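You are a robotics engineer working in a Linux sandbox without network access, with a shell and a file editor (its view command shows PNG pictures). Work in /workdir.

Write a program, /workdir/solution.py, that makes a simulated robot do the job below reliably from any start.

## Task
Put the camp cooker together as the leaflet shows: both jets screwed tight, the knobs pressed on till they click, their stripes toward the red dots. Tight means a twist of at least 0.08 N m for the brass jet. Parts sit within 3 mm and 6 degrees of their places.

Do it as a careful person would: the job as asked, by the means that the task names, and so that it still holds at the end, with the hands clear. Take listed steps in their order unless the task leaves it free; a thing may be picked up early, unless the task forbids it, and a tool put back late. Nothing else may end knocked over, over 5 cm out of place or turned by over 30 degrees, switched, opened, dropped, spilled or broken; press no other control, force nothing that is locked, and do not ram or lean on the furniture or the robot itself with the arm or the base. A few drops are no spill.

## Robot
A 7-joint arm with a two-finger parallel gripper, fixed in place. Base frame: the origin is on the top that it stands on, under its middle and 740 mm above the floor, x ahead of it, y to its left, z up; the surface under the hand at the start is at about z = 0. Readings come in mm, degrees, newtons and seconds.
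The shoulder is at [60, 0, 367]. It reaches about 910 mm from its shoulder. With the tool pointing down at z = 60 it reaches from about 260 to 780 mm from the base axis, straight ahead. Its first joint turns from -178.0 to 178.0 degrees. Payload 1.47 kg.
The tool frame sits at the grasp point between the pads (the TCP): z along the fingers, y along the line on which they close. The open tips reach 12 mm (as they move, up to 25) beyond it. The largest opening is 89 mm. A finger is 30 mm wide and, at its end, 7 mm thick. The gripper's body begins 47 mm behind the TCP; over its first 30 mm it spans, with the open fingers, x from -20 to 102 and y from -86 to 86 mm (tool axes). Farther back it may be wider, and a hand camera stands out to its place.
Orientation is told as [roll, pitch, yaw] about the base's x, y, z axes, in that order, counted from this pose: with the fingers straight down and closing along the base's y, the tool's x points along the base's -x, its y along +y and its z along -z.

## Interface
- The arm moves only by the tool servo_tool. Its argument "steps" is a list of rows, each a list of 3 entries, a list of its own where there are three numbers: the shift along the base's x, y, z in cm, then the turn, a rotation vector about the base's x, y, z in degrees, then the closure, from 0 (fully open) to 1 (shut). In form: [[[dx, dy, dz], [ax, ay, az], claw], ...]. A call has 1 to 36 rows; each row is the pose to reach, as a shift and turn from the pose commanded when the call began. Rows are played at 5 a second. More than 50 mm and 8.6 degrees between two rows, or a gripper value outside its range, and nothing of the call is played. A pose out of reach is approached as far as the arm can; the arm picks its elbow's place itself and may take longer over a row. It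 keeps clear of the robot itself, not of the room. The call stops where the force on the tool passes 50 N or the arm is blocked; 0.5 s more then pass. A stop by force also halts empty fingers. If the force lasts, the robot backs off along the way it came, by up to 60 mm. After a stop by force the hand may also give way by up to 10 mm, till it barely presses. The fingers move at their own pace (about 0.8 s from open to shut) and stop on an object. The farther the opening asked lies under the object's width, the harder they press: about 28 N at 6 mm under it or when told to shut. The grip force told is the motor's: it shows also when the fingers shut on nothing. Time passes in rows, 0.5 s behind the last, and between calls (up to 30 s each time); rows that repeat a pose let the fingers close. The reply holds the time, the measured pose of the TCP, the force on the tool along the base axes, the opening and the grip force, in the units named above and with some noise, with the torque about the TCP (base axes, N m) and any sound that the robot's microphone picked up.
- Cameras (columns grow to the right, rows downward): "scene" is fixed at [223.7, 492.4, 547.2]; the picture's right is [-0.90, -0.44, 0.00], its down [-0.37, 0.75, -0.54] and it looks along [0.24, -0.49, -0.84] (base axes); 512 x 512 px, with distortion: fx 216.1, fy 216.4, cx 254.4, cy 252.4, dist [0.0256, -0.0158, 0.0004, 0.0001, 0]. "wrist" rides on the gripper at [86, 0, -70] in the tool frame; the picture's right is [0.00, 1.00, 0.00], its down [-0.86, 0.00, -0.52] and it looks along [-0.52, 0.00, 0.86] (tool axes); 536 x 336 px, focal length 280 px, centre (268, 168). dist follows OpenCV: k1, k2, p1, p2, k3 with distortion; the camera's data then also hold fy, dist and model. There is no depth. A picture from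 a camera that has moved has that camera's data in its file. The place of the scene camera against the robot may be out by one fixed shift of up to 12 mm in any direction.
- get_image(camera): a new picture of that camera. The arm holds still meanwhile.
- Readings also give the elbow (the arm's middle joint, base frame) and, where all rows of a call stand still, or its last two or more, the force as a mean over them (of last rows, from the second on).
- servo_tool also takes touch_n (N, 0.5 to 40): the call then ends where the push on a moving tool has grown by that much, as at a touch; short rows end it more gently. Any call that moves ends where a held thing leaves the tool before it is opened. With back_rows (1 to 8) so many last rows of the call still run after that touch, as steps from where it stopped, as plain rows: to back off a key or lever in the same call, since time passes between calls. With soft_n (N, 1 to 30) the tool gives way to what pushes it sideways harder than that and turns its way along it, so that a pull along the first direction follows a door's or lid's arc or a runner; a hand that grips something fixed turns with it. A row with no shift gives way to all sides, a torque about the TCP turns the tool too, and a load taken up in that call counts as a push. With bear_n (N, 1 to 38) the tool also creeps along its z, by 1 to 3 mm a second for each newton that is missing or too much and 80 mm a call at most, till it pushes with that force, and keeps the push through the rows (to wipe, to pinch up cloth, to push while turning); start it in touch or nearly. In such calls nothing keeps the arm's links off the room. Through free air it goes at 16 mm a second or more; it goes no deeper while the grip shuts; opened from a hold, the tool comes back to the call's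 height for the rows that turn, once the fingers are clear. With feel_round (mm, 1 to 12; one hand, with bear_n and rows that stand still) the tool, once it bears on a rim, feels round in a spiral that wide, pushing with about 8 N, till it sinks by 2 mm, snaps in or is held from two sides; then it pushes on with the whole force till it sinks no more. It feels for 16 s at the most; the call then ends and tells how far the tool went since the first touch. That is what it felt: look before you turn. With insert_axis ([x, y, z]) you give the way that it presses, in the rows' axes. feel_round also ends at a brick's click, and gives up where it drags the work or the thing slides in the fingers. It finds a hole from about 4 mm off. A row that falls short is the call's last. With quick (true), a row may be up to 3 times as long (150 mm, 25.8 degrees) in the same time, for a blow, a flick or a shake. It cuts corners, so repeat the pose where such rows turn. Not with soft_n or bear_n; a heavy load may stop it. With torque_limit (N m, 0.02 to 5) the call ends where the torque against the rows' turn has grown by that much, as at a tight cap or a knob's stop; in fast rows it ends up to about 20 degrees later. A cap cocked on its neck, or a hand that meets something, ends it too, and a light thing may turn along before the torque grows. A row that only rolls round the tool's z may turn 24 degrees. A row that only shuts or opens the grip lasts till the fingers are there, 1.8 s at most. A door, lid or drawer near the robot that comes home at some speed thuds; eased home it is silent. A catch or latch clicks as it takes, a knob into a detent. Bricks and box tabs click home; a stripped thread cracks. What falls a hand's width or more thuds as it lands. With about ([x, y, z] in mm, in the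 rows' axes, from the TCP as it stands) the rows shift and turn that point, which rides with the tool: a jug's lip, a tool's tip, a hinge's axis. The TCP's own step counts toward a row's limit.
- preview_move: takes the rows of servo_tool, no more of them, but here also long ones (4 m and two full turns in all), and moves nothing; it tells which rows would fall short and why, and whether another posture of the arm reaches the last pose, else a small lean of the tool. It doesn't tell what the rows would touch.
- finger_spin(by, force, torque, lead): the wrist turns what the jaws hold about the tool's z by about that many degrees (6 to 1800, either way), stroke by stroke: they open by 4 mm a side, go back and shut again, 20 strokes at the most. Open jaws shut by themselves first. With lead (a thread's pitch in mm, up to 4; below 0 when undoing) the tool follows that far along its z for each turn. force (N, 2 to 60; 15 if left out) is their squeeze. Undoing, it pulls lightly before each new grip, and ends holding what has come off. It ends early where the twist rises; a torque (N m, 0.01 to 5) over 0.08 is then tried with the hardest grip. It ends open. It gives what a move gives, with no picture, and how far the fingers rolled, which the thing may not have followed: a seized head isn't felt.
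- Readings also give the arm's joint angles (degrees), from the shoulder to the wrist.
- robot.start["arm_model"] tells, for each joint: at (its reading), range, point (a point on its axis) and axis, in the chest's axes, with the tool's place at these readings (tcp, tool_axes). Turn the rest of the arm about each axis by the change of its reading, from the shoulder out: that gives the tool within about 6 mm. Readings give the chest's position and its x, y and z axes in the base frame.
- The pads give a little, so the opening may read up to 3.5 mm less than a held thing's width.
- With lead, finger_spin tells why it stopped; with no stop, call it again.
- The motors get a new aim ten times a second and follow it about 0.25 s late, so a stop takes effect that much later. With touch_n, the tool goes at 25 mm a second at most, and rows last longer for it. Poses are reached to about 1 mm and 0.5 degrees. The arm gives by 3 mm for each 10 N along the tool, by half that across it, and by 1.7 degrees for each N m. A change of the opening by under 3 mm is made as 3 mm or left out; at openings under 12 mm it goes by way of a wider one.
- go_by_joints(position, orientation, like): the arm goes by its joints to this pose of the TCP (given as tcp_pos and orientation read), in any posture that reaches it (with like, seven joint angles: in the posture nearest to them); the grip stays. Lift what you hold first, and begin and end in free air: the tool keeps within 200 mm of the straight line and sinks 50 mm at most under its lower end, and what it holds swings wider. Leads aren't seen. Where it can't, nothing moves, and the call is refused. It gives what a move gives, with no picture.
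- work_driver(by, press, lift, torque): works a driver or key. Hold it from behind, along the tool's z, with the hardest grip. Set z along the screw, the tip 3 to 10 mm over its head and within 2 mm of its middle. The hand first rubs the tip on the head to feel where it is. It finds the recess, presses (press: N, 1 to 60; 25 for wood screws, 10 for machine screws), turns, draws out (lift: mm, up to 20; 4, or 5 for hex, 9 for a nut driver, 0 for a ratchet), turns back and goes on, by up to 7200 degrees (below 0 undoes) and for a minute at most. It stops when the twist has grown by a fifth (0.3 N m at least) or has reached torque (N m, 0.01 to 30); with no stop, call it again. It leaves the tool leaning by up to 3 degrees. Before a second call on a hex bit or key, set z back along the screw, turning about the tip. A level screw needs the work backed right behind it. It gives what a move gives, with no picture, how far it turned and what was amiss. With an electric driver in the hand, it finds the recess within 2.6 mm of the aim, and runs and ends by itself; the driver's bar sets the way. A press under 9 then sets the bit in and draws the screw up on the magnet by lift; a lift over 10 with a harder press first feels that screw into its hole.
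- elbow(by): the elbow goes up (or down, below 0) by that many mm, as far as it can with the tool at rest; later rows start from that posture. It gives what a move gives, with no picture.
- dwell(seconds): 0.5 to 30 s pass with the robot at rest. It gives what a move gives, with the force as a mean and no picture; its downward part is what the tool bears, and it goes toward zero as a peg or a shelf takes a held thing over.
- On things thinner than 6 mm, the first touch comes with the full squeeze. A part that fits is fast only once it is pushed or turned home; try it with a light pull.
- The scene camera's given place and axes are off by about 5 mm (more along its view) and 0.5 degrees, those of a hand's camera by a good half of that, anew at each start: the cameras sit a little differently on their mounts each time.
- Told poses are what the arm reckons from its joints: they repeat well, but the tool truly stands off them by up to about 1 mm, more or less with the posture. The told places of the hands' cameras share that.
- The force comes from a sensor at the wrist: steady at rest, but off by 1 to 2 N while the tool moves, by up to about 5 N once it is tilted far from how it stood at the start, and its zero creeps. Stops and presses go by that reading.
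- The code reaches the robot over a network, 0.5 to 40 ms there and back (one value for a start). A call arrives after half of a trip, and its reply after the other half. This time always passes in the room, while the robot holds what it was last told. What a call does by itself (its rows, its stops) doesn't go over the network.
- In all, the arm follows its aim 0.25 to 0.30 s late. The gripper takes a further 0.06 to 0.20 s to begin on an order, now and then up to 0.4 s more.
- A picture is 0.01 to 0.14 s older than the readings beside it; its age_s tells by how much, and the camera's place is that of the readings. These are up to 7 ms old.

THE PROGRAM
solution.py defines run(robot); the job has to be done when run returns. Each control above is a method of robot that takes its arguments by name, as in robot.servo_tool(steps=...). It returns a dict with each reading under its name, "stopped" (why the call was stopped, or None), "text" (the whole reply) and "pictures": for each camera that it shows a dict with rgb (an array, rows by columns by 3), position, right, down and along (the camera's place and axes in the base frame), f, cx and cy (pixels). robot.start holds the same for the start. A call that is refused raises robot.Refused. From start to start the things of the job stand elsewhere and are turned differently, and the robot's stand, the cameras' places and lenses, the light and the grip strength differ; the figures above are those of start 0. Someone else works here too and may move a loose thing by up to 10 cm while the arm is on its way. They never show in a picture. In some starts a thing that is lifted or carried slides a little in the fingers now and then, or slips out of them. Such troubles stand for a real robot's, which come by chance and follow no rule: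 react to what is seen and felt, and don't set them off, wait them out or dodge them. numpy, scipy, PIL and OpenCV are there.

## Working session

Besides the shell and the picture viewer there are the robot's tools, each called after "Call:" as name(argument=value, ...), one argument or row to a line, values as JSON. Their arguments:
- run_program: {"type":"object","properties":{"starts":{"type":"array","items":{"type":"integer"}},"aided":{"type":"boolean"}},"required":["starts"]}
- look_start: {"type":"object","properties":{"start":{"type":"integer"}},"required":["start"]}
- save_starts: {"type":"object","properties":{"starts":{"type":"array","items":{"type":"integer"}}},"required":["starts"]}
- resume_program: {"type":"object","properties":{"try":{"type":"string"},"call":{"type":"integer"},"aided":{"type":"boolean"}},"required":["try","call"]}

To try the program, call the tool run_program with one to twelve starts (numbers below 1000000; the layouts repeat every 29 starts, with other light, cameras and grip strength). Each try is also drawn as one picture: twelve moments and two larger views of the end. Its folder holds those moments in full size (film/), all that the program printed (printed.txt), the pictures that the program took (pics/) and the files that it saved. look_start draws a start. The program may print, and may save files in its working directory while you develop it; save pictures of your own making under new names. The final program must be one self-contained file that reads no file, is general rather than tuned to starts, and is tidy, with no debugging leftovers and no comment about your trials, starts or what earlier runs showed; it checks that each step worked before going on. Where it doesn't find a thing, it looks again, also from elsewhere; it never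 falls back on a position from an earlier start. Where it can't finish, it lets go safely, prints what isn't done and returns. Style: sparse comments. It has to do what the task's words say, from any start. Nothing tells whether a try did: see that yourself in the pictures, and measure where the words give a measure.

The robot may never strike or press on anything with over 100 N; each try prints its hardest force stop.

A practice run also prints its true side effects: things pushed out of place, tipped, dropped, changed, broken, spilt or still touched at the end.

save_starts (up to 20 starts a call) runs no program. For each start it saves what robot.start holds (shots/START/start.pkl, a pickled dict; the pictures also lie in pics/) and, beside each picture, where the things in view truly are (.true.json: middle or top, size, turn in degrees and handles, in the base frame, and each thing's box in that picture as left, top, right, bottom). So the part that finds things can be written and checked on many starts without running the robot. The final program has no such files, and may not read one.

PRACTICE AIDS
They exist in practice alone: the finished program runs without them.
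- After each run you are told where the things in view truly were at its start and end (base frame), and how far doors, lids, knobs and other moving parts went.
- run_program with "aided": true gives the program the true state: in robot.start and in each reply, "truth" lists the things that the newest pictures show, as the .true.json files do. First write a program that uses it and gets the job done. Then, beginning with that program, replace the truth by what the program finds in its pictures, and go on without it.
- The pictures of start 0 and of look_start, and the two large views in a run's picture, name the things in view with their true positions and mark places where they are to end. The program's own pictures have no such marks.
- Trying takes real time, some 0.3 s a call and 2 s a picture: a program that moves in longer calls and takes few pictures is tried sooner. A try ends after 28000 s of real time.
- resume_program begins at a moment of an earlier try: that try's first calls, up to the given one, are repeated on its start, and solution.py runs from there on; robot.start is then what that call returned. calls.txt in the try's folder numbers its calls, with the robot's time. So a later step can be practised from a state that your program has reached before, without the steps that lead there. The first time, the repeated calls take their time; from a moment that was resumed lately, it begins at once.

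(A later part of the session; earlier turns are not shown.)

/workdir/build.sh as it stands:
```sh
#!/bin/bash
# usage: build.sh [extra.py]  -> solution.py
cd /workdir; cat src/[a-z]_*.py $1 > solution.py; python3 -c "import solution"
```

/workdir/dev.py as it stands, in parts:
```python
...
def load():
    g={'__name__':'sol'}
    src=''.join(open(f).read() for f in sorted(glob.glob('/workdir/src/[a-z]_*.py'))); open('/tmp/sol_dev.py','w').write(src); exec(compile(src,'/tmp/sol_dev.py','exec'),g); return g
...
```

```bash
cd /workdir && cat src/g_room.py src/g_stray.py
```

```text
# ---------------------------------------------------------------- keeping clear
# A block stands on the table and is a row of: x, y, yaw, half length, half width, corner radius, top.

STAND_BLOCKS = [(-30, 41.5, 0, 167, 171.5, 0, 100), (60, 0, 0, 0, 0, 65, 420)]
CASE_BLOCKS = ([(6, 0, 0, 178, 105, 0, DECK)] + [(x, y, yaw, 74, 6, 0, SLOT_TOP) for x, y, yaw in SLOTS]
               + [(x, y, 0, 0, 0, radius, top) for x in SIDES
                  for y, radius, top in ((BURNER_Y, 14.5, 69), (BURNER_Y, 2.5, 77), (SPINDLE_Y, 3, 67))]
               + [(x + dx, BURNER_Y + dy, 0, 0, 0, 7, 63) for x in SIDES for dx, dy in CORNERS])
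LEAFLET_BLOCKS = [(0, (193 + y) / 2, 0, 212, (193 - y) / 2, 0, min(268, 2 * y + 30)) for y in range(0, 135, 15)]
DETOUR = 6.0


def blocks_at(rows, frame):
    rows = np.array(rows, float)
    rows[:, [0, 1, 6]] = upright(*frame.p, frame.yaw).place(rows[:, [0, 1, 6]])
    rows[:, 2] += frame.yaw
    return rows


def distances(blocks, points):
    """How far each point is beside each block near by, and how far above its top."""
    middle = points[:, :2].mean(0)
    span = np.linalg.norm(points[:, :2] - middle, axis=1).max() + 40
    near = np.linalg.norm(blocks[:, :2] - middle, axis=1) < span + np.hypot(blocks[:, 3], blocks[:, 4]) + blocks[:, 5]
    x, y, yaw, length, width, radius, top = blocks[near & (blocks[:, 6] + 70 > points[:, 2].min())].T
    dx, dy, cos, sin = points[:, :1] - x, points[:, 1:2] - y, np.cos(np.radians(yaw)), np.sin(np.radians(yaw))
    u, v = np.abs(dx * cos + dy * sin) - length, np.abs(dy * cos - dx * sin) - width
    return np.hypot(np.maximum(u, 0), np.maximum(v, 0)) + np.minimum(np.maximum(u, v), 0) - radius, points[:, 2:] - top


def gap(blocks, points):
    """The least distance of the points from the blocks; heights are better known, so they count threefold."""
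    beside, above = distances(blocks, points)
    return np.maximum(beside, 3 * above).min(initial=40)


def hand_points(opening):
    """The hand's undersides, from the fingertips up to the wrist, in the tool's frame."""
    inner, tip = opening / 2, finger_reach(opening)
    faces = ((-15, 15, inner, inner + 7, tip, 5), (-15, 15, inner + 7, inner + 15, tip - 17, 8),
             (-15, 15, inner + 15, inner + 26, tip - 45, 10), (-22, 22, 0, inner + 42, -44, 15),
             (22, 103, 0, 13, -63, 7), (-40, 40, 0, 75, -75, 20), (-55, 55, 0, 75, -130, 28), (-70, 70, 0, 70, -200, 35))
    return np.array([(x, side * y, z) for x0, x1, y0, y1, z, step in faces for side in (-1, 1)
                     for x in np.linspace(x0, x1, int((x1 - x0) / step) + 2) for y in np.linspace(y0, y1, int((y1 - y0) / step) + 2)])


def grasp_pose(hold, frame, spin, lean):
    """The tool's pose for a hold on a part at the frame, with the hold turned by spin about the part's axis."""
    heading = frame.yaw + spin + hold.heading
    R, tip = axes(heading, lean), finger_reach(hold.width)
    p = (frame * upright(0, 0, 0, spin)).place([hold.x, hold.y, 0]) - R @ [hold.shift * np.clip(lean / 15, -1, 1), 0, tip - 6]
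    p[2] = frame.p[2] + hold.tips - (R @ [15 * np.sign(lean), 0, tip])[2]
    return Pose(p, heading, lean)


def side_look(shield):
    """A pose from which both ends of a shield and one of its faces show."""
    bearing = polar(shield.p)[1]
    heading = bearing + wrap(shield.yaw + 90 - bearing, 180)
    return Pose(shield.p + 160 * UP - 45 * unit(heading), heading, 0.0)


def reaching_gap(blocks, pose, hand):
    """The gap round a hand whose fingertips may reach under the stand's plate, which is the first block."""
    points, way = tool_at(pose).place(hand), tool_at(pose).R[:, 2]
    drawn_back = points + np.outer(np.maximum(36 - points[:, 2], 0) / way[2], way)
    return min(gap(blocks[1:], points), gap(blocks[:1], drawn_back))


def outside(pose, points):
    """The pose, shifted outward till the points that ride with the tool can rise past the stand's plate."""
    while gap(np.array(STAND_BLOCKS[:1]), tool_at(pose).place(points)) < 6:
        pose = shifted(pose, 2 * unit(polar(pose.p)[1]))
    return pose


def best_spin(kind, hold, frame, lean, blocks, lift):
    """The cheapest way round to take or leave a part at the frame, as (cost, spin)."""
    hand, best = hand_points(hold.width + kind.slack), (np.inf, 0)
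    for spin in range(0, 360, kind.symmetry or 10):
        pose = grasp_pose(hold, frame, spin, lean)
        tight = max(strain(pose), strain(raised(pose, lift)))
        cost = (twist(pose) / 90) ** 2 + tight
        if abs(twist(pose)) < 155 and tight < 25 and cost < best[0]:
            room = reaching_gap(blocks, pose, hand)
            if room > 1:
                best = min(best, (cost + max(0, 12 - room) ** 2 / 5, spin))
    return best


Plan = namedtuple('Plan', 'cost part seat hold lean take leave')


def plan_move(part, seat, blocks, holds, leans):
    """The cheapest hold, lean and turns that bring the part to the seat."""
    best = Plan(np.inf, part, seat, None, 0, 0, 0)
    for lean in leans:
        for hold in holds:
            cost = abs(lean) / 3 + (lean / 12) ** 2
            if cost < best.cost:
                taking, take = best_spin(part.kind, hold, part.frame, lean, blocks, 10)
                leaving, leave = best_spin(part.kind, hold, seat, lean, blocks, part.kind.entry + 5)
                if cost + taking + leaving < best.cost:
                    best = Plan(cost + taking + leaving, part, seat, hold, lean, take, leave)
    return best


def plan_seating(part, seat, blocks):
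    return plan_move(part, seat, blocks, part.kind.holds, part.kind.leans)


def free_spots(table, blocks, start):
    """Spots among the known places on the table, the roomiest, handiest and nearest first, as (cost, spot)."""
    hull = cv2.convexHull(np.array(table, np.float32)[:, :2].copy())
    spots = [from_polar(radius, bearing, 0) for radius in range(300, 640, 30) for bearing in range(-160, 89, 4)]
    patch = np.vstack([circle(radius, 0, 16)[:, :3] for radius in (0, 25, 50)])
    return sorted(((40 - gap(blocks, patch + spot) + (abs(polar(spot)[0] - 380) + np.linalg.norm(spot - start)) / 20, spot)
                   for spot in spots if cv2.pointPolygonTest(hull, spot[:2].tolist(), False) > 0), key=lambda s: s[0])


def plan_detour(part, seat, blocks, table):
    """Sets the part down on a free spot, turned so that it can be seated from there."""
    best = Plan(np.inf, part, seat, None, 0, 0, 0)
    for count, (_, spot) in enumerate(free_spots(table, blocks, part.frame.p)[:12]):
        if count >= 3 and best.hold:
            break
        for yaw in (90, -90):
            rest = upright(*spot, polar(spot)[1] + yaw)
            if gap(blocks, rest.place(part.kind.points)) > 15:
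                plan = plan_move(part, rest, blocks, part.kind.holds + part.kind.spare_holds, LEANS)
                cost = plan.cost + plan_seating(Part(part.kind, rest), seat, blocks).cost + DETOUR
                if cost < best.cost:
                    best = plan._replace(cost=cost)
    return best


def rise(pose, z):
    """Poses that go up to the height z, or as straight up as the arm can."""
    top = raised(pose, max(z - pose.p[2], 0))
    return [eased(q) for q in straight(pose, top, 20) + [top]]


# A gait: the length of a row, the clearance over things and over the table, and how widely and keenly things are avoided.
Gait = namedtuple('Gait', 'step over floor berth care')
EMPTY, LADEN = Gait(45, 35, 75, 90, 0.1), Gait(22, 12, 38, 12, 1.0)


def clear_height(pose, points, blocks, gait):
    """The least height at which the points are clear of the table and of all blocks near by."""
    for limit in (-np.inf, 0):
        placed = tool_at(eased(pose)).place(points)
        beside, above = distances(blocks, placed)
        need = gait.over - above[beside < 0.6 * gait.step]
        pose = raised(pose, need.max(initial=max(gait.floor - placed[:, 2].min(), limit)))
    return pose.p[2]


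def track(a, b, blocks, margin, care):
    """A smooth curve over the table from a to b; the more care, the farther it goes round things."""
    xs, ys = np.arange(40, 760, 10), np.arange(-720, 720, 10)
    local = np.array([(x, y, 0) for x in xs for y in ys], float)
    cells = facing((polar(a)[1] + polar(b)[1]) / 2).place(local)
    beside, above = distances(blocks, cells)
    height, radius = (-above * (beside < margin)).max(1), polar(cells.T)[0]
    toll = 1 + care * (2 * (height > 0) + np.minimum(height, 150) / 25) + np.maximum(270 - radius, 0) / 10 + np.maximum(radius - 500, 0) / 30
    toll += np.maximum(270 - np.linalg.norm(cells - POST, axis=1), 0) / 10
    toll[np.abs(local[:, 1]) > 690] = 1e6
    steps = [(i, j) for i in range(-2, 3) for j in range(-2, 3) if np.gcd(i, j) == 1]
    graph = diags([toll * np.hypot(i, j) for i, j in steps], [i * len(ys) + j for i, j in steps], (len(cells), len(cells)))
    first, last = (np.linalg.norm(cells[:, :2] - p[:2], axis=1).argmin() for p in (a, b))
    _, onward = dijkstra(graph, indices=last, return_predecessors=True)
    curve = [a[:2]]
    while first != last:
        first = onward[first]
        curve.append(cells[first, :2])
    return np.vstack([a[:2], gaussian_filter1d(np.array(curve[:-1] + [b[:2]]), 1.5, axis=0, mode='nearest')[1:-1], b[:2]])


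def route(start, goal, centre, points, blocks, gait):
    """Poses that take the hand's points from start to goal, following the height of what lies under the centre's track."""
    a, b = (tool_at(q).place(centre) for q in (start, goal))
    curve = track(a, b, blocks, gait.berth, gait.care)
    along = np.cumsum([0, *np.linalg.norm(np.diff(curve, axis=0), axis=1) + 1e-6])
    first, last = (np.array([twist(q) + polar(q.p)[1] - polar(p)[1], q.lean, q.roll]) for q, p in ((start, a), (goal, b)))
    times = np.linspace(0, 1, int(max(1.2 * along[-1] / gait.step, np.linalg.norm(last - first) / 7)) + 2)
    poses = []
    for t in times:
        p = np.array([*(np.interp(t * along[-1], along, c) for c in curve.T), gait.floor])
        angles = first + t * (last - first) + [polar(p)[1], 0, 0]
        poses.append(Pose(p - axes(*angles) @ centre, *angles))
    heights = np.array([clear_height(q, points, blocks, gait) for q in poses])
    heights[[0, -1]] = np.maximum(heights[[0, -1]], [start.p[2], goal.p[2]])
    apart = np.abs(np.subtract.outer(*[np.arange(len(times))] * 2))
    heights = (heights - 0.9 * gait.step * np.maximum(apart - 1, 0)).max(1)
    way = [eased(raised(q, z - q.p[2])) for q, z in zip(poses, heights)]
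    return rise(start, heights[0]) + way[1:] + rise(goal, heights[-1])[::-1] + [goal, goal]


# ---------------------------------------------------------------- setting a fallen part right

# A regrip: the pose that takes a part, its width there, and the lean and twist at which to leave it.
Regrip = namedtuple('Regrip', 'cost pose width lean twist')
# The cooker's right wall, and the place along it for leaning a shield.
WALL, WALL_Y = 172.0, -40.0


def awkwardness(pose, opening, blocks):
    """Infinite where the arm can't take the pose or the hand has no room."""
    if strain(pose) > 20 or abs(twist(pose)) > 150:
        return np.inf
    wrist = wrist_point(pose) + grid(50, 50, [-55])
    room = min(gap(blocks, tool_at(pose).place(hand_points(opening))), gap(blocks, wrist), wrist[0, 2] - 15)
    return strain(pose) + (twist(pose) / 90) ** 2 + max(0, 10 - room) ** 2 / 5 if room > 0.5 else np.inf


def lowest(pose, points):
    return tool_at(pose).place(points)[:, 2].min()


def plan_regrip(part, blocks):
    """Takes the part across its waist, so that a change of lean stands it up; failing that, by its ends, to move it clear."""
    (kind, frame), best = part, Regrip(np.inf, None, 0, 0, 0)
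    body, hold, axis = BODIES[kind], (kind.spare_holds + kind.holds)[0], frame.R[:, 2]
    frame = raised(frame, -body.lowest(frame) * (body.lowest(frame) < 2.5))
    corners, floor = frame.place(body.corners), body.lowest(frame) + 1.2
    steepest, most_lift, falls_back = (-72, 5, 80) if kind in CAPS else (-50, 4, 100)
    for heading in frame.yaw + np.arange(0, 360, 90 if kind is SUPPORT else 5):
        across, ahead = axes(heading, 0)[:, 1], unit(heading)
        askew, tilt = np.degrees(np.arcsin(min(abs(axis @ across), 1))), np.degrees(np.arctan2(axis @ ahead, axis[2]))
        by_ends = abs(axis @ ahead) < 0.1 and askew > 45 and body.size < 60
        if askew > 15 and not by_ends:
            continue
        waist = frame.place(body.middle if by_ends or kind is JET else (hold.tips + 6.5) * UP) + hold.y * across
        width = np.ptp(corners @ across) if by_ends else hold.width
        tips = [(x, 0, finger_reach(width)) for x in (-15, 15)]
        turned = wrap(heading - np.degrees(np.arctan2(axis[1], axis[0]))) if 20 < frame.tilt < 160 else 180 * (tilt < 0)
        for lean in range(-30, 36, 5):
            leave = lean if by_ends else np.clip(lean - tilt, steepest, 35)
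            left = abs(tilt - lean + leave)
            for x in range(-10, 11, 5):
                pose = Pose(waist - axes(heading, lean) @ [x, 0, finger_reach(width) - 6.5], heading, lean)
                lift = max(floor - lowest(pose, tips), 0)
                pose = raised(pose, lift)
                held, leaving = tool_at(pose).local(corners), pose._replace(lean=leave)
                fall = max(lowest(leaving, held) - lowest(leaving, tips), 0)
                cost = (40 if by_ends else (askew / 4) ** 2 + left / 4 + 8 * (left > 30)) + lift ** 2 + fall / 2 + (x / 8) ** 2
                cost += (lean / 30) ** 2 + (leave / 40) ** 2 + 6 * (leave > 25) + 60 * (left > falls_back)
                if lift < most_lift and cost < best.cost:
                    cost += awkwardness(pose, width + 14, blocks)
                    if cost < best.cost:
                        best = Regrip(cost, pose, width, leave, np.clip(turned, -110, 110) * (left > 20 or by_ends))
    return best


def plan_rest(start, lean, turned, points, blocks, table):
    """A pose, at the lean and about the twist, in which the points of hand and load meet the table on a free spot."""
    best = np.inf, None
    for cost, spot in free_spots(table, blocks, start):
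        for change in (0, 20, -20, 40, -40) if lean >= -30 else (0, 30, -30, 45, -45, 60, -60):
            pose = Pose(spot, polar(spot)[1] + turned * (lean >= -30) + change, lean)
            pose = raised(pose, -lowest(pose, points))
            total = cost / 2 + abs(change) / 10
            room = gap(blocks, tool_at(pose).place(points)) if total < best[0] else 0
            if room > 12:
                best = min(best, (total + (40 - room) / 3 + awkwardness(pose, 60, blocks), pose), key=lambda b: b[0])
    return best[1]


def plan_edge_grip(frame, blocks):
    """The pose that spans a flat shield from edge to edge, as (cost, pose, side); side is 1 where the bead is on its left."""
    options = []
    for side in (1, -1):
        heading = np.degrees(np.arctan2(frame.R[1, 2], frame.R[0, 2])) - 90 * side
        for along in (0, 20, -20, 40, -40):
            p = frame.place([along, 0, 42.5])
            pose = Pose(np.array([*p[:2], (p[2] - 2) * (p[2] > 6) + finger_reach(89)]), heading, 0.0)
            options.append((awkwardness(raised(pose, 4), 97, blocks) + abs(along) / 5 + 25 * (side < 0), pose, side))
    return min(options, key=lambda option: option[0])


def wall_pose(case):
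    """The pose that leans a shield, held by its edges, against the cooker's right wall."""
    pose = Pose(case.place([WALL + 38, WALL_Y, 9.5]), case.yaw + 90, 0.0, 56.0)
    return pose._replace(p=tool_at(pose).place([0, -42.5, -12.5]))


def plan_stand(start, seat, blocks, table):
    """A plan that seats a shield from a free spot near the start."""
    for _, spot in free_spots(table, blocks, start)[:40]:
        stand = upright(*spot, polar(spot)[1])
        plan = plan_seating(Part(SHIELD, stand), seat, blocks)
        if plan.hold and gap(blocks, stand.place(SHIELD.points)) > 25:
            return plan
    raise Trouble('there is no free spot on the table')


def plan_bead_grip(frame, case, spin, blocks):
    """Takes a shield that leans on the cooker by its bead, beyond the slot's end; the hand stays steeper, clear of the burner."""
    steeper = nudged(frame, np.array([0, 0, 0, 0, 10, 0]), case._replace(p=frame.place(82 * UP)))
    hold = Hold(frame.local(case.place([WALL, WALL_Y - 53, DECK]))[0] * unit(spin)[0], 0, 71, 0, 6, 0)
    poses = [pose_of(steeper * tool_at(grasp_pose(hold, upright(0, 0), spin, lean))) for lean in LEANS]
    cost, pose = min(((abs(pose.lean) / 3 + awkwardness(pose, 18, blocks), pose) for pose in poses), key=lambda option: option[0])
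    return pose if cost < np.inf else None


def plan_topple(frame, blocks):
    """A pose for the shut fingers behind a leaning shield's top, or else at its end, and the level push that brings it down."""
    down, bearing = -frame.R[:, 2] * [1, 1, 0], polar(frame.p)[1]
    down, outward = down / np.linalg.norm(down), unit(bearing + wrap(frame.yaw - bearing, 180))
    pushes = [(abs(x) / 10, frame.place([x, 0, 82]) - 14 * down, 100 * down + 50 * outward) for x in (0, -30, 30, -55, 55)]
    pushes.append((50, frame.place(20 * UP) - 95 * outward - 5 * UP, 135 * outward))
    best = np.inf, None
    for cost, tips, way in pushes:
        for pose in (grasp_pose(Hold(0, 0, 0, 0, 0, 0), upright(*tips, frame.yaw), spin, lean) for spin in (0, 180) for lean in LEANS):
            total = cost + abs(pose.lean) / 3 + sum(awkwardness(shifted(pose, 6 * UP + t * way), 0, blocks) for t in (0, 1))
            best = min(best, (total, (pose, way)), key=lambda option: option[0])
    return best[1]


def plan_drag(part, blocks):
    """The pose that presses on a part, and the level shift that brings the part into the open."""
    kind, frame = part
    shadow, corners = frame.place(kind.points) * [1, 1, 0], frame.place(BODIES[kind].corners)
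    way = max((60 * unit(a) for a in range(0, 360, 15)),
              key=lambda way: gap(blocks, shadow + way) + 2 * gap(blocks, shadow + way / 3) - abs(polar(shadow.mean(0) + way)[0] - 400) / 15)
    if kind is SHIELD and frame.tilt > 35:
        spots = frame.place([(x, 0, z) for x in (0, -35, 35) for z in (20, 42, 65)])
    else:
        spots = [np.array([*frame.place((84 if kind is SHIELD else kind.height / 2) * UP)[:2], corners[:, 2].max()])]
    poses = [Pose(spot - finger_reach(0) * axes(heading, lean)[:, 2], heading, lean) for spot in spots
             for heading in frame.yaw + np.arange(0, 360, 90 if kind is SHIELD else 30) for lean in (0, 12, -12, 24, -24)]
    cost, pose = min(((awkwardness(raised(pose, 5), 0, blocks) + awkwardness(shifted(pose, 5 * UP + way), 0, blocks)
                       + pose.p[2] / 3 + abs(pose.lean) / 2, pose) for pose in poses), key=lambda option: option[0])
    if cost == np.inf:
        raise Trouble(f'there is no room to reach the {kind.name}')
    return pose, way
```

```bash
cd /workdir && ./build.sh && rm -rf src_bak10 && cp -r src src_bak10 && wc -l solution.py && diff <(cat src_bak9/[a-z]_*.py) solution.py; grep -n "open(\|truth\|imwrite\|print(" solution.py; python3 -m pyflakes solution.py 2>/dev/null
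```

```text
2007 solution.py
1742c1742,1743
<             return face_tint(place, self.look_from(shifted(self.arm.pose, 65 * outward))) > 0.1
---
>             view = self.look_from(shifted(self.arm.pose, 65 * outward))
>             return face_tint(place, view) > 0.1 or bead_offset(place, view) is not None
1990:                print('Trying again:', trouble)
2007:        print('Not done:', ', '.join(kind.name for kind, _ in job.todo), f'({trouble})' if trouble else '')
```

Call:
run_program(
  starts=[151,152,153,154,155,156,157,158,159,160],
  aided=false,
)

```text
start 151: the program ran to its end; ended at 1122 s after 541 calls; force stops 0; side effects: none; picture: runs/103_start151/film.png
truly, at the start (base frame, mm): cooker case middle [273.0, 56.0, 39.0], turned -94.0 degrees; drip dish middle [93.0, 538.0, 7.0], turned -42.0 degrees; large burner ring middle [377.0, -439.0, 17.0], turned 21.0 degrees; large burner cap middle [313.0, -333.0, 8.0], turned -173.0 degrees; pan support middle [176.0, 374.0, 31.0], turned -38.0 degrees; drip dish middle [447.0, -288.0, 7.0], turned 63.0 degrees; small burner ring middle [352.0, -180.0, 17.0], turned -170.0 degrees; small burner cap middle [43.0, -309.0, 8.0], turned 74.0 degrees; pan support middle [607.0, -329.0, 31.0], turned -20.0 degrees; wind shield middle [327.0, 334.0, 49.0], turned -58.0 degrees; wind shield middle [363.0, 356.0, 49.0], turned -58.0 degrees; wind shield middle [398.0, 379.0, 49.0], turned -58.0 degrees; wind shield middle [434.0, 401.0, 49.0], turned -58.0 degrees; brass jet middle [232.0, -370.0, 7.0], turned -6.0 degrees; gas knob middle [273.0, -169.0, 13.0], turned -104.0 degrees; brass jet middle [201.0, -279.0, 7.0], turned 145.0 degrees
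truly, at the end (base frame, mm): cooker case middle [272.0, 56.0, 39.0], turned -94.0 degrees; drip dish middle [279.0, -17.0, 62.0], turned -137.0 degrees; large burner ring middle [290.0, 142.0, 74.0], turned 108.0 degrees; large burner cap middle [290.0, 142.0, 93.0], turned -67.0 degrees; pan support middle [280.0, -17.0, 86.0], turned -94.0 degrees; drip dish middle [290.0, 142.0, 62.0], turned 108.0 degrees; small burner ring middle [279.0, -17.0, 74.0], turned -124.0 degrees; small burner cap middle [280.0, -17.0, 93.0], turned 160.0 degrees; pan support middle [291.0, 143.0, 86.0], turned -4.0 degrees; wind shield middle [292.0, 222.0, 98.0], turned 176.0 degrees; wind shield middle [373.0, 133.0, 98.0], turned -94.0 degrees; wind shield middle [364.0, -19.0, 98.0], turned -94.0 degrees; wind shield middle [270.0, -97.0, 98.0], turned 177.0 degrees; gas knob middle [186.0, -11.0, 70.0], turned -94.0 degrees; gas knob middle [196.0, 149.0, 70.0], turned -94.0 degrees; cooker leaflet middle [614.0, 109.0, 133.0], turned -85.0 degrees
Trying again: stopped in row 14: the held thing left the tool; the commanded pose is now the measured one

start 152: the program ran to its end; ended at 1260 s after 610 calls; force stops 0; side effects: none; picture: runs/103_start152/film.png
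truly, at the start (base frame, mm): cooker case middle [295.0, 206.0, 39.0], turned 92.0 degrees; drip dish middle [123.0, 615.0, 7.0], turned -114.0 degrees; large burner ring middle [425.0, -231.0, 17.0], turned 164.0 degrees; large burner cap middle [159.0, -139.0, 8.0], turned 10.0 degrees; pan support middle [74.0, 337.0, 31.0], turned 122.0 degrees; drip dish middle [477.0, -88.0, 7.0], turned 84.0 degrees; small burner ring middle [295.0, -46.0, 17.0], turned 114.0 degrees; small burner cap middle [376.0, -77.0, 8.0], turned 41.0 degrees; pan support middle [537.0, -252.0, 31.0], turned 178.0 degrees; wind shield middle [242.0, 502.0, 49.0], turned -80.0 degrees; wind shield middle [284.0, 509.0, 49.0], turned -80.0 degrees; wind shield middle [325.0, 517.0, 49.0], turned -80.0 degrees; wind shield middle [366.0, 524.0, 49.0], turned -80.0 degrees; gas knob middle [232.0, -202.0, 13.0], turned -59.0 degrees; gas knob middle [215.0, -49.0, 13.0], turned 84.0 degrees; shield rack middle [303.0, 513.0, 13.0], turned -80.0 degrees
truly, at the end (base frame, mm): cooker case middle [295.0, 206.0, 39.0], turned 92.0 degrees; drip dish middle [286.0, 118.0, 62.0], turned 178.0 degrees; large burner ring middle [286.0, 118.0, 74.0], turned -135.0 degrees; large burner cap middle [132.0, -89.0, 8.0], turned 9.0 degrees; pan support middle [74.0, 337.0, 31.0], turned 122.0 degrees; drip dish middle [281.0, 278.0, 62.0], turned 154.0 degrees; small burner ring middle [281.0, 278.0, 74.0], turned 176.0 degrees; small burner cap middle [376.0, -77.0, 8.0], turned 41.0 degrees; pan support middle [537.0, -252.0, 31.0], turned 178.0 degrees; wind shield middle [242.0, 502.0, 49.0], turned -80.0 degrees; wind shield middle [284.0, 509.0, 49.0], turned -80.0 degrees; wind shield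 middle [325.0, 517.0, 49.0], turned -80.0 degrees; wind shield middle [366.0, 524.0, 49.0], turned -80.0 degrees; brass jet middle [281.0, 278.0, 76.0], turned -39.0 degrees; gas knob middle [232.0, -202.0, 13.0], turned -59.0 degrees; gas knob middle [215.0, -49.0, 13.0], turned 84.0 degrees
Trying again: the large burner cap was not gripped
Trying again: there is no room to reach the large burner cap
Trying again: there is no room to reach the large burner cap
Trying again: there is no room to reach the large burner cap
Trying again: there is no room to reach the large burner cap
Trying again: there is no room to reach the large burner cap
Trying again: there is no room to reach the large burner cap
Trying again: there is no room to reach the large burner cap
Trying again: there is no room to reach the large burner cap
Not done: large burner cap, small burner cap, pan support, pan support, gas knob, gas knob, wind shield, wind shield, wind shield, wind shield

start 153: the program ran to its end; ended at 1125 s after 534 calls; force stops 0; side effects: none; picture: runs/103_start153/film.png
truly, at the start (base frame, mm): cooker case middle [299.0, 77.0, 39.0], turned -91.0 degrees; drip dish middle [252.0, 555.0, 7.0], turned 91.0 degrees; large burner ring middle [287.0, -283.0, 17.0], turned 55.0 degrees; large burner cap middle [194.0, -329.0, 8.0], turned -112.0 degrees; pan support middle [179.0, 431.0, 31.0], turned 127.0 degrees; drip dish middle [416.0, -208.0, 7.0], turned -102.0 degrees; small burner ring middle [559.0, -143.0, 17.0], turned -173.0 degrees; small burner cap middle [453.0, -56.0, 8.0], turned 101.0 degrees; pan support middle [469.0, -348.0, 31.0], turned 29.0 degrees; wind shield middle [329.0, 390.0, 49.0], turned -102.0 degrees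; wind shield middle [370.0, 381.0, 49.0], turned -102.0 degrees; wind shield middle [411.0, 373.0, 49.0], turned -102.0 degrees; wind shield middle [452.0, 364.0, 49.0], turned -102.0 degrees; brass jet middle [202.0, -134.0, 7.0], turned 96.0 degrees; gas knob middle [268.0, -213.0, 13.0], turned 174.0 degrees; brass jet middle [181.0, -183.0, 7.0], turned -51.0 degrees
truly, at the end (base frame, mm): cooker case middle [298.0, 77.0, 39.0], turned -91.0 degrees; drip dish middle [311.0, 164.0, 62.0], turned 31.0 degrees; large burner ring middle [312.0, 164.0, 74.0], turned 134.0 degrees; large burner cap middle [311.0, 164.0, 93.0], turned -13.0 degrees; pan support middle [310.0, 4.0, 86.0], turned 90.0 degrees; drip dish middle [310.0, 4.0, 62.0], turned -73.0 degrees; small burner ring middle [309.0, 4.0, 74.0], turned -53.0 degrees; small burner cap middle [309.0, 4.0, 93.0], turned 111.0 degrees; pan support middle [311.0, 164.0, 86.0], turned 89.0 degrees; wind shield middle [393.0, 160.0, 98.0], turned -90.0 degrees; wind shield middle [392.0, 7.0, 98.0], turned -90.0 degrees; wind shield middle [305.0, -78.0, 98.0], turned 179.0 degrees; wind shield middle [308.0, 242.0, 98.0], turned 179.0 degrees; gas knob middle [217.0, 165.0, 70.0], turned -91.0 degrees; gas knob middle [216.0, 5.0, 70.0], turned -90.0 degrees; cooker leaflet middle [653.0, 117.0, 133.0], turned -94.0 degrees
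Trying again: stopped in row 9: the held thing left the tool; the commanded pose is now the measured one

start 154: the program ran to its end; ended at 1009 s after 493 calls; force stops 0; side effects: none; picture: runs/103_start154/film.png
truly, at the start (base frame, mm): cooker case middle [286.0, 76.0, 39.0], turned -89.0 degrees; drip dish middle [325.0, 563.0, 7.0], turned 92.0 degrees; large burner ring middle [110.0, -203.0, 17.0], turned -155.0 degrees; large burner cap middle [239.0, -391.0, 8.0], turned -34.0 degrees; pan support middle [136.0, 506.0, 31.0], turned 56.0 degrees; drip dish middle [385.0, -165.0, 7.0], turned -90.0 degrees; small burner ring middle [442.0, 31.0, 17.0], turned 79.0 degrees; small burner cap middle [441.0, -372.0, 8.0], turned -133.0 degrees; pan support middle [528.0, -188.0, 31.0], turned -119.0 degrees; wind shield middle [272.0, 376.0, 49.0], turned -69.0 degrees; wind shield middle [311.0, 391.0, 49.0], turned -69.0 degrees; wind shield middle [350.0, 406.0, 49.0], turned -69.0 degrees; wind shield middle [390.0, 421.0, 49.0], turned -69.0 degrees; brass jet middle [269.0, -144.0, 7.0], turned -80.0 degrees; gas knob middle [192.0, -229.0, 13.0], turned -42.0 degrees; brass jet middle [160.0, -322.0, 7.0], turned -21.0 degrees
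truly, at the end (base frame, mm): cooker case middle [286.0, 76.0, 39.0], turned -89.0 degrees; drip dish middle [297.0, 164.0, 62.0], turned 43.0 degrees; large burner ring middle [296.0, 163.0, 74.0], turned -45.0 degrees; large burner cap middle [297.0, 163.0, 93.0], turned 66.0 degrees; pan support middle [299.0, 4.0, 86.0], turned 1.0 degrees; drip dish middle [299.0, 3.0, 62.0], turned -69.0 degrees; small burner ring middle [299.0, 3.0, 74.0], turned -70.0 degrees; small burner cap middle [299.0, 3.0, 93.0], turned -93.0 degrees; pan support middle [297.0, 164.0, 86.0], turned -89.0 degrees; wind shield middle [378.0, 161.0, 98.0], turned -89.0 degrees; wind shield middle [380.0, 10.0, 98.0], turned -89.0 degrees; wind shield middle [296.0, -76.0, 98.0], turned -179.0 degrees; wind shield middle [291.0, 244.0, 98.0], turned -179.0 degrees; gas knob middle [203.0, 162.0, 70.0], turned -89.0 degrees; gas knob middle [205.0, 2.0, 70.0], turned -89.0 degrees; cooker leaflet middle [586.0, 143.0, 133.0], turned -88.0 degrees

start 155: the program ran to its end; ended at 1063 s after 505 calls; force stops 0; side effects: none; picture: runs/103_start155/film.png
truly, at the start (base frame, mm): cooker case middle [335.0, -26.0, 39.0], turned -102.0 degrees; drip dish middle [181.0, 431.0, 7.0], turned -44.0 degrees; large burner ring middle [479.0, -547.0, 17.0], turned -86.0 degrees; large burner cap middle [237.0, -459.0, 8.0], turned 170.0 degrees; pan support middle [177.0, 283.0, 31.0], turned -32.0 degrees; drip dish middle [436.0, -311.0, 7.0], turned -92.0 degrees; small burner ring middle [340.0, -357.0, 17.0], turned -75.0 degrees; small burner cap middle [271.0, -315.0, 8.0], turned -91.0 degrees; pan support middle [151.0, -337.0, 31.0], turned 84.0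 degrees; wind shield middle [362.0, 260.0, 49.0], turned -88.0 degrees; wind shield middle [404.0, 262.0, 49.0], turned -88.0 degrees; wind shield middle [446.0, 263.0, 49.0], turned -88.0 degrees; wind shield middle [488.0, 265.0, 49.0], turned -88.0 degrees; brass jet middle [353.0, -497.0, 7.0], turned -106.0 degrees; gas knob middle [267.0, -550.0, 13.0], turned 84.0 degrees; brass jet middle [383.0, -449.0, 7.0], turned 90.0 degrees
truly, at the end (base frame, mm): cooker case middle [334.0, -25.0, 39.0], turned -102.0 degrees; drip dish middle [364.0, 57.0, 62.0], turned -115.0 degrees; large burner ring middle [364.0, 58.0, 74.0], turned -28.0 degrees; large burner cap middle [364.0, 58.0, 93.0], turned -112.0 degrees; pan support middle [364.0, 57.0, 86.0], turned -102.0 degrees; drip dish middle [331.0, -99.0, 62.0], turned -74.0 degrees; small burner ring middle [331.0, -99.0, 74.0], turned -47.0 degrees; small burner cap middle [332.0, -100.0, 93.0], turned -52.0 degrees; pan support middle [331.0, -99.0, 86.0], turned 168.0 degrees; wind shield middle [375.0, 135.0, 98.0], turned 168.0 degrees; wind shield middle [445.0, 36.0, 98.0], turned -102.0 degrees; wind shield middle [411.0, -112.0, 98.0], turned 78.0 degrees; wind shield middle [310.0, -177.0, 98.0], turned 168.0 degrees; gas knob middle [272.0, 77.0, 70.0], turned -102.0 degrees; gas knob middle [239.0, -80.0, 70.0], turned -102.0 degrees; cooker leaflet middle [658.0, -80.0, 133.0], turned -89.0 degrees
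Trying again: stopped in row 10: the held thing left the tool; the commanded pose is now the measured one

start 156: the program ran to its end; ended at 1235 s after 577 calls; force stops 0; side effects: none; picture: runs/103_start156/film.png
truly, at the start (base frame, mm): cooker case middle [298.0, 158.0, 39.0], turned -89.0 degrees; drip dish middle [132.0, 657.0, 7.0], turned 61.0 degrees; large burner ring middle [61.0, -251.0, 17.0], turned 175.0 degrees; large burner cap middle [176.0, -350.0, 8.0], turned 95.0 degrees; pan support middle [175.0, 496.0, 31.0], turned 124.0 degrees; drip dish middle [291.0, -162.0, 7.0], turned -63.0 degrees; small burner ring middle [561.0, -155.0, 17.0], turned 88.0 degrees; small burner cap middle [175.0, -200.0, 8.0], turned -39.0 degrees; pan support middle [436.0, -340.0, 31.0], turned 57.0 degrees; wind shield middle [291.0, 426.0, 49.0], turned -87.0 degrees; wind shield middle [333.0, 428.0, 49.0], turned -87.0 degrees; wind shield middle [375.0, 430.0, 49.0], turned -87.0 degrees; wind shield middle [417.0, 432.0, 49.0], turned -87.0 degrees; brass jet middle [476.0, -128.0, 7.0], turned 133.0 degrees; gas knob middle [479.0, 116.0, 13.0], turned -47.0 degrees; brass jet middle [443.0, 16.0, 7.0], turned 93.0 degrees
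truly, at the end (base frame, mm): cooker case middle [298.0, 158.0, 39.0], turned -89.0 degrees; drip dish middle [309.0, 245.0, 62.0], turned -9.0 degrees; large burner ring middle [309.0, 245.0, 74.0], turned 164.0 degrees; large burner cap middle [309.0, 246.0, 93.0], turned -155.0 degrees; pan support middle [311.0, 85.0, 86.0], turned 91.0 degrees; drip dish middle [311.0, 85.0, 62.0], turned -12.0 degrees; small burner ring middle [311.0, 85.0, 74.0], turned 78.0 degrees; small burner cap middle [311.0, 86.0, 93.0], turned 42.0 degrees; pan support middle [308.0, 245.0, 86.0], turned 91.0 degrees; wind shield middle [303.0, 325.0, 98.0], turned -179.0 degrees; wind shield middle [390.0, 242.0, 98.0], turned -89.0 degrees; wind shield middle [392.0, 91.0, 98.0], turned -89.0 degrees; wind shield middle [307.0, 5.0, 98.0], turned -179.0 degrees; gas knob middle [217.0, 84.0, 70.0], turned -89.0 degrees; gas knob middle [214.0, 244.0, 70.0], turned -89.0 degrees; cooker leaflet middle [624.0, 133.0, 133.0], turned -89.0 degrees
Trying again: stopped in row 15: the held thing left the tool; the commanded pose is now the measured one

start 157: the program ran to its end; ended at 1078 s after 541 calls; force stops 0; side effects: none; picture: runs/103_start157/film.png
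truly, at the start (base frame, mm): cooker case middle [275.0, 126.0, 39.0], turned -90.0 degrees; drip dish middle [141.0, 554.0, 7.0], turned 111.0 degrees; large burner ring middle [378.0, -264.0, 17.0], turned -92.0 degrees; large burner cap middle [203.0, -400.0, 8.0], turned -163.0 degrees; pan support middle [123.0, 392.0, 31.0], turned -116.0 degrees; drip dish middle [391.0, -133.0, 7.0], turned -84.0 degrees; small burner ring middle [293.0, -187.0, 17.0], turned -135.0 degrees; small burner cap middle [211.0, -210.0, 8.0], turned -83.0 degrees; pan support middle [515.0, -340.0, 31.0], turned 149.0 degrees; wind shield middle [302.0, 429.0, 49.0], turned -79.0 degrees; wind shield middle [343.0, 437.0, 49.0], turned -79.0 degrees; wind shield middle [384.0, 445.0, 49.0], turned -79.0 degrees; wind shield middle [425.0, 453.0, 49.0], turned -79.0 degrees; brass jet middle [59.0, -216.0, 7.0], turned -23.0 degrees; gas knob middle [433.0, 126.0, 13.0], turned 71.0 degrees; brass jet middle [163.0, -268.0, 7.0], turned 0.0 degrees
truly, at the end (base frame, mm): cooker case middle [274.0, 126.0, 39.0], turned -90.0 degrees; drip dish middle [287.0, 52.0, 62.0], turned 31.0 degrees; large burner ring middle [285.0, 213.0, 74.0], turned -12.0 degrees; large burner cap middle [286.0, 213.0, 93.0], turned -53.0 degrees; pan support middle [287.0, 53.0, 86.0], turned -180.0 degrees; drip dish middle [286.0, 213.0, 62.0], turned -44.0 degrees; small burner ring middle [287.0, 53.0, 74.0], turned -85.0 degrees; small burner cap middle [287.0, 53.0, 93.0], turned -23.0 degrees; pan support middle [286.0, 213.0, 86.0], turned -180.0 degrees; wind shield middle [367.0, 58.0, 98.0], turned -90.0 degrees; wind shield middle [284.0, -27.0, 98.0], turned -179.0 degrees;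 wind shield middle [280.0, 293.0, 98.0], turned -179.0 degrees; wind shield middle [367.0, 209.0, 98.0], turned -90.0 degrees; gas knob middle [191.0, 212.0, 70.0], turned -89.0 degrees; gas knob middle [192.0, 52.0, 70.0], turned -90.0 degrees; cooker leaflet middle [597.0, 125.0, 133.0], turned -89.0 degrees

start 158: the program ran to its end; ended at 1036 s after 493 calls; force stops 0; side effects: none; picture: runs/103_start158/film.png
truly, at the start (base frame, mm): cooker case middle [362.0, 174.0, 39.0], turned -88.0 degrees; drip dish middle [440.0, 645.0, 7.0], turned -94.0 degrees; large burner ring middle [324.0, -206.0, 17.0], turned 3.0 degrees; large burner cap middle [136.0, -348.0, 8.0], turned 175.0 degrees; pan support middle [120.0, 331.0, 31.0], turned -53.0 degrees; drip dish middle [434.0, -105.0, 7.0], turned -90.0 degrees; small burner ring middle [151.0, -168.0, 17.0], turned 166.0 degrees; small burner cap middle [426.0, -335.0, 8.0], turned -9.0 degrees; pan support middle [466.0, -228.0, 31.0], turned -102.0 degrees; wind shield middle [283.0, 486.0, 49.0], turned -108.0 degrees; wind shield middle [323.0, 473.0, 49.0], turned -108.0 degrees; wind shield middle [363.0, 460.0, 49.0], turned -108.0 degrees; wind shield middle [403.0, 447.0, 49.0], turned -108.0 degrees; gas knob middle [554.0, -88.0, 13.0], turned -108.0 degrees; gas knob middle [281.0, -89.0, 13.0], turned -13.0 degrees; cooker leaflet middle [634.0, 239.0, 133.0], turned -81.0 degrees
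truly, at the end (base frame, mm): cooker case middle [362.0, 174.0, 39.0], turned -89.0 degrees; drip dish middle [376.0, 101.0, 62.0], turned -113.0 degrees; large burner ring middle [371.0, 261.0, 74.0], turned 84.0 degrees; large burner cap middle [371.0, 261.0, 93.0], turned -63.0 degrees; pan support middle [376.0, 102.0, 86.0], turned -88.0 degrees; drip dish middle [372.0, 261.0, 62.0], turned -49.0 degrees; small burner ring middle [375.0, 101.0, 74.0], turned -113.0 degrees; small burner cap middle [375.0, 101.0, 93.0], turned 52.0 degrees; pan support middle [372.0, 261.0, 86.0], turned -88.0 degrees; wind shield middle [366.0, 341.0, 98.0], turned -179.0 degrees; wind shield middle [454.0, 259.0, 98.0], turned -89.0 degrees; wind shield middle [459.0, 108.0, 98.0], turned -89.0 degrees; wind shield middle [374.0, 20.0, 98.0], turned -179.0 degrees; gas knob middle [277.0, 259.0, 70.0], turned -89.0 degrees; gas knob middle [282.0, 99.0, 70.0], turned -88.0 degrees; cooker leaflet middle [634.0, 239.0, 133.0], turned -81.0 degrees

start 159: the program ran to its end; ended at 1151 s after 578 calls; force stops 0; side effects: none; picture: runs/103_start159/film.png
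truly, at the start (base frame, mm): cooker case middle [301.0, 33.0, 39.0], turned -95.0 degrees; drip dish middle [325.0, 458.0, 7.0], turned 42.0 degrees; large burner ring middle [355.0, -385.0, 17.0], turned -101.0 degrees; large burner cap middle [228.0, -435.0, 8.0], turned 36.0 degrees; pan support middle [188.0, 458.0, 31.0], turned -9.0 degrees; drip dish middle [452.0, -246.0, 7.0], turned 1.0 degrees; small burner ring middle [566.0, -371.0, 17.0], turned 1.0 degrees; small burner cap middle [263.0, -351.0, 8.0], turned -82.0 degrees; pan support middle [467.0, -376.0, 31.0], turned -89.0 degrees; wind shield middle [333.0, 310.0, 49.0], turned -90.0 degrees; wind shield middle [375.0, 310.0, 49.0], turned -90.0 degrees; wind shield middle [417.0, 310.0, 49.0], turned -90.0 degrees; wind shield middle [459.0, 310.0, 49.0], turned -90.0 degrees; brass jet middle [310.0, -269.0, 7.0], turned -85.0 degrees; gas knob middle [477.0, -485.0, 13.0], turned 101.0 degrees; brass jet middle [348.0, -242.0, 7.0], turned -69.0 degrees
truly, at the end (base frame, mm): cooker case middle [301.0, 33.0, 39.0], turned -95.0 degrees; drip dish middle [307.0, -40.0, 62.0], turned -23.0 degrees; large burner ring middle [321.0, 119.0, 74.0], turned -26.0 degrees; large burner cap middle [321.0, 120.0, 93.0], turned 131.0 degrees; pan support middle [320.0, 120.0, 86.0], turned -95.0 degrees; drip dish middle [320.0, 119.0, 62.0], turned 47.0 degrees; small burner ring middle [308.0, -40.0, 74.0], turned 37.0 degrees; small burner cap middle [307.0, -40.0, 93.0], turned -27.0 degrees; pan support middle [307.0, -41.0, 86.0], turned -95.0 degrees; wind shield middle [401.0, 108.0, 98.0], turned -95.0 degrees; wind shield middle [390.0, -43.0, 98.0], turned 85.0 degrees; wind shield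 middle [297.0, -120.0, 98.0], turned 175.0 degrees; wind shield middle [323.0, 199.0, 98.0], turned 175.0 degrees; gas knob middle [213.0, -33.0, 70.0], turned -95.0 degrees; gas knob middle [226.0, 127.0, 70.0], turned -95.0 degrees; cooker leaflet middle [657.0, -31.0, 133.0], turned -97.0 degrees
Trying again: the brass jet was not gripped

start 160: the program ran to its end; ended at 1219 s after 598 calls; force stops 0; side effects: none; picture: runs/103_start160/film.png
truly, at the start (base frame, mm): cooker case middle [267.0, -3.0, 39.0], turned -94.0 degrees; drip dish middle [135.0, 457.0, 7.0], turned -9.0 degrees; large burner ring middle [339.0, -389.0, 17.0], turned 84.0 degrees; large burner cap middle [209.0, -401.0, 8.0], turned 179.0 degrees; pan support middle [137.0, 262.0, 31.0], turned -17.0 degrees; drip dish middle [370.0, -291.0, 7.0], turned -81.0 degrees; small burner ring middle [83.0, -467.0, 17.0], turned 169.0 degrees; small burner cap middle [228.0, -290.0, 8.0], turned 23.0 degrees; pan support middle [458.0, -413.0, 31.0], turned -96.0 degrees; wind shield middle [291.0, 283.0, 49.0], turned -98.0 degrees; wind shield middle [332.0, 277.0, 49.0], turned -98.0 degrees; wind shield middle [374.0, 271.0, 49.0], turned -98.0 degrees; wind shield middle [415.0, 266.0, 49.0], turned -98.0 degrees; brass jet middle [195.0, -225.0, 7.0], turned -41.0 degrees; gas knob middle [10.0, -226.0, 13.0], turned -66.0 degrees; gas knob middle [267.0, -492.0, 13.0], turned -16.0 degrees
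truly, at the end (base frame, mm): cooker case middle [266.0, -3.0, 39.0], turned -94.0 degrees; drip dish middle [273.0, -77.0, 62.0], turned -114.0 degrees; large burner ring middle [283.0, 83.0, 74.0], turned 150.0 degrees; large burner cap middle [284.0, 83.0, 93.0], turned -95.0 degrees; pan support middle [284.0, 83.0, 86.0], turned -94.0 degrees; drip dish middle [283.0, 83.0, 62.0], turned -25.0 degrees; small burner ring middle [274.0, -77.0, 74.0], turned -125.0 degrees; small burner cap middle [273.0, -77.0, 93.0], turned 59.0 degrees; pan support middle [273.0, -77.0, 86.0], turned -94.0 degrees; wind shield middle [285.0, 164.0, 98.0], turned 176.0 degrees; wind shield middle [355.0, -79.0, 98.0], turned 87.0 degrees; wind shield middle [264.0, -157.0, 98.0], turned 176.0 degrees; wind shield middle [365.0, 73.0, 98.0], turned -94.0 degrees; gas knob middle [179.0, -71.0, 70.0], turned -94.0 degrees; gas knob middle [190.0, 89.0, 70.0], turned -94.0 degrees; cooker leaflet middle [610.0, -50.0, 133.0], turned -86.0 degrees
Trying again: the brass jet was not gripped
```

```bash
cd /workdir; cat show2.py; wc -l runs/103_start152/calls.txt; ./py <<'E'
import json,glob,os,numpy as np
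for f in sorted(glob.glob('runs/103_start152/pics/*_wrist.json'),key=lambda f:int(os.path.basename(f).split('_')[0]))[14:75]:
    j=json.load(open(f)); p=np.array(j['position']); a=np.array(j['along']); print(os.path.basename(f)[:3],p,(p-a*p[2]/a[2]).round()[:2])
E
```

```text
import dev,cv2,sys,numpy as np
cols,k,r=int(sys.argv[1]),float(sys.argv[2]),sys.argv[3]; ims=[]
for c in sys.argv[4].split(','):
    im=cv2.imread(f'runs/{r}/pics/{int(c):03d}_wrist.png'); im=(255*(im/255)**.8).astype(np.uint8); im=cv2.resize(im,None,fx=k,fy=k,interpolation=cv2.INTER_AREA if k<1 else cv2.INTER_CUBIC); cv2.putText(im,c,(4,14),0,.5,(0,0,255),1); ims.append(im)
dev.sheet(ims,cols)
610 runs/103_start152/calls.txt
058 [322.2 153.3 314.3] [260. 257.]
072 [ 131.4 -378.5  162.8] [ 114. -282.]
078 [ 130.3 -379.1   98.1] [ 120. -321.]
089 [359.3 164.3 195.3] [258. 103.]
115 [ 393.9 -288.8  162.6] [ 318. -226.]
120 [ 394.2 -288.8   97. ] [ 349. -251.]
128 [335.  347.5 194.5] [262. 255.]
169 [180.6 693.  164.9] [163. 595.]
174 [178.9 693.   99.6] [168. 634.]
179 [379.1  94.7 189.6] [267.  73.]
185 [378.3  95.3 205.3] [257.  71.]
189 [555.2 -30.9 164.9] [457. -48.]
195 [554.6 -30.7  99.9] [495. -41.]
201 [250.7 370.5 189.3] [233. 257.]
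207 [251.1 369.5 205.2] [232. 247.]
216 [ 500.4 -274.   176.5] [ 408. -221.]
221 [ 500.5 -273.8  111.5] [ 442. -240.]
227 [357.8 164.1 201.8] [254. 101.]
234 [358.4 164.  220.7] [245.  95.]
237 [379.6 -60.2 177.7] [273. -42.]
242 [379.7 -58.8 112.7] [312. -47.]
249 [333.7 346.9 202.7] [257. 250.]
255 [333.5 346.3 222.8] [250. 240.]
263 [ 236.1 -203.8  142.6] [ 133. -118.]
278 [ 215.9 -126.3  264.7] [ 143. -198.]
283 [ 270.2 -295.6  295.2] [ 236. -247.]
287 [ 227.8 -236.   194.8] [131. -98.]
295 [ 143.4 -208.8  264.5] [ 237. -165.]
297 [ 161.6 -195.9  264.2] [ 251. -146.]
302 [ 288.9 -282.3  296.3] [ 254. -237.]
306 [ 233.9 -214.6  199.1] [125. -79.]
313 [ 218.3 -124.9  265.2] [ 152. -202.]
317 [ 218.3 -124.9  265.1] [ 152. -202.]
322 [ 288.5 -282.2  295.9] [ 253. -237.]
327 [ 234.2 -214.6  199.7] [126. -79.]
334 [ 162.5 -195.7  264.4] [ 253. -146.]
338 [ 161.3 -196.   264.3] [ 252. -146.]
343 [ 288.5 -282.   296.1] [ 252. -237.]
347 [ 234.  -214.3  199.6] [125. -78.]
355 [ 218.4 -125.   265.2] [ 151. -201.]
358 [ 218.4 -125.   265.2] [ 151. -201.]
365 [ 288.7 -281.4  295.6] [ 253. -238.]
370 [ 234.2 -214.2  199.6] [124. -79.]
377 [ 162.5 -195.3  264.7] [ 252. -146.]
381 [ 162.2 -195.6  264.3] [ 251. -147.]
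386 [ 289.1 -282.   296. ] [ 253. -237.]
390 [ 234.2 -214.6  199.8] [126. -79.]
398 [ 218.5 -124.9  264.9] [ 151. -202.]
401 [ 218.5 -124.9  264.9] [ 151. -202.]
408 [ 288.8 -282.2  295.9] [ 252. -238.]
412 [ 234.4 -214.4  199.6] [126. -80.]
420 [ 162.3 -195.5  264.5] [ 253. -147.]
424 [ 161.3 -195.2  263.9] [ 252. -146.]
429 [ 289.2 -282.   296.2] [ 254. -237.]
433 [ 234.2 -214.2  199.6] [125. -79.]
440 [ 219.4 -124.2  264.4] [ 151. -202.]
444 [ 219.4 -124.3  264.4] [ 151. -202.]
451 [ 288.9 -282.8  295.8] [ 252. -237.]
455 [ 233.9 -214.5  199.7] [126. -79.]
462 [ 162.7 -195.1  264.8] [ 252. -146.]
466 [ 162.1 -194.9  264.8] [ 252. -146.]
```

View /workdir/runs/103_start152/film.png

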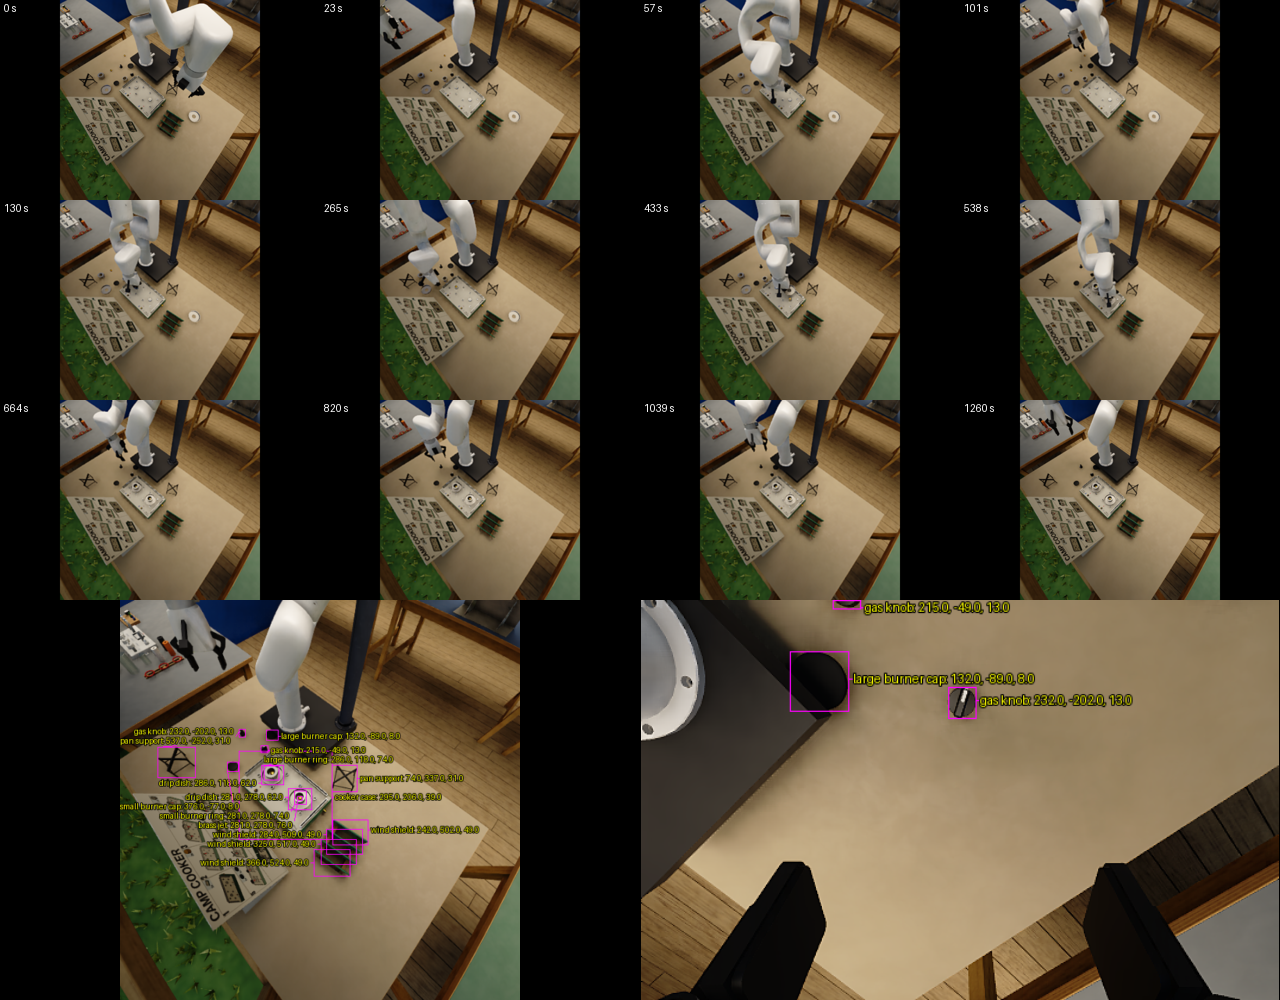

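```bash
cd /workdir && python3 show2.py 2 1.2 103_start152 263,278,287,306 && sed -n 262,274p runs/103_start152/calls.txt
```

```text
262 602.0 s go_by_joints
263 602.8 s servo_tool
264 602.8 s get_image
265 607.4 s servo_tool
266 607.4 s get_image
267 610.7 s servo_tool
268 613.0 s servo_tool
269 614.1 s go_by_joints
270 614.9 s servo_tool
271 614.9 s get_image
272 617.9 s servo_tool
273 618.9 s go_by_joints
274 619.7 s servo_tool
```

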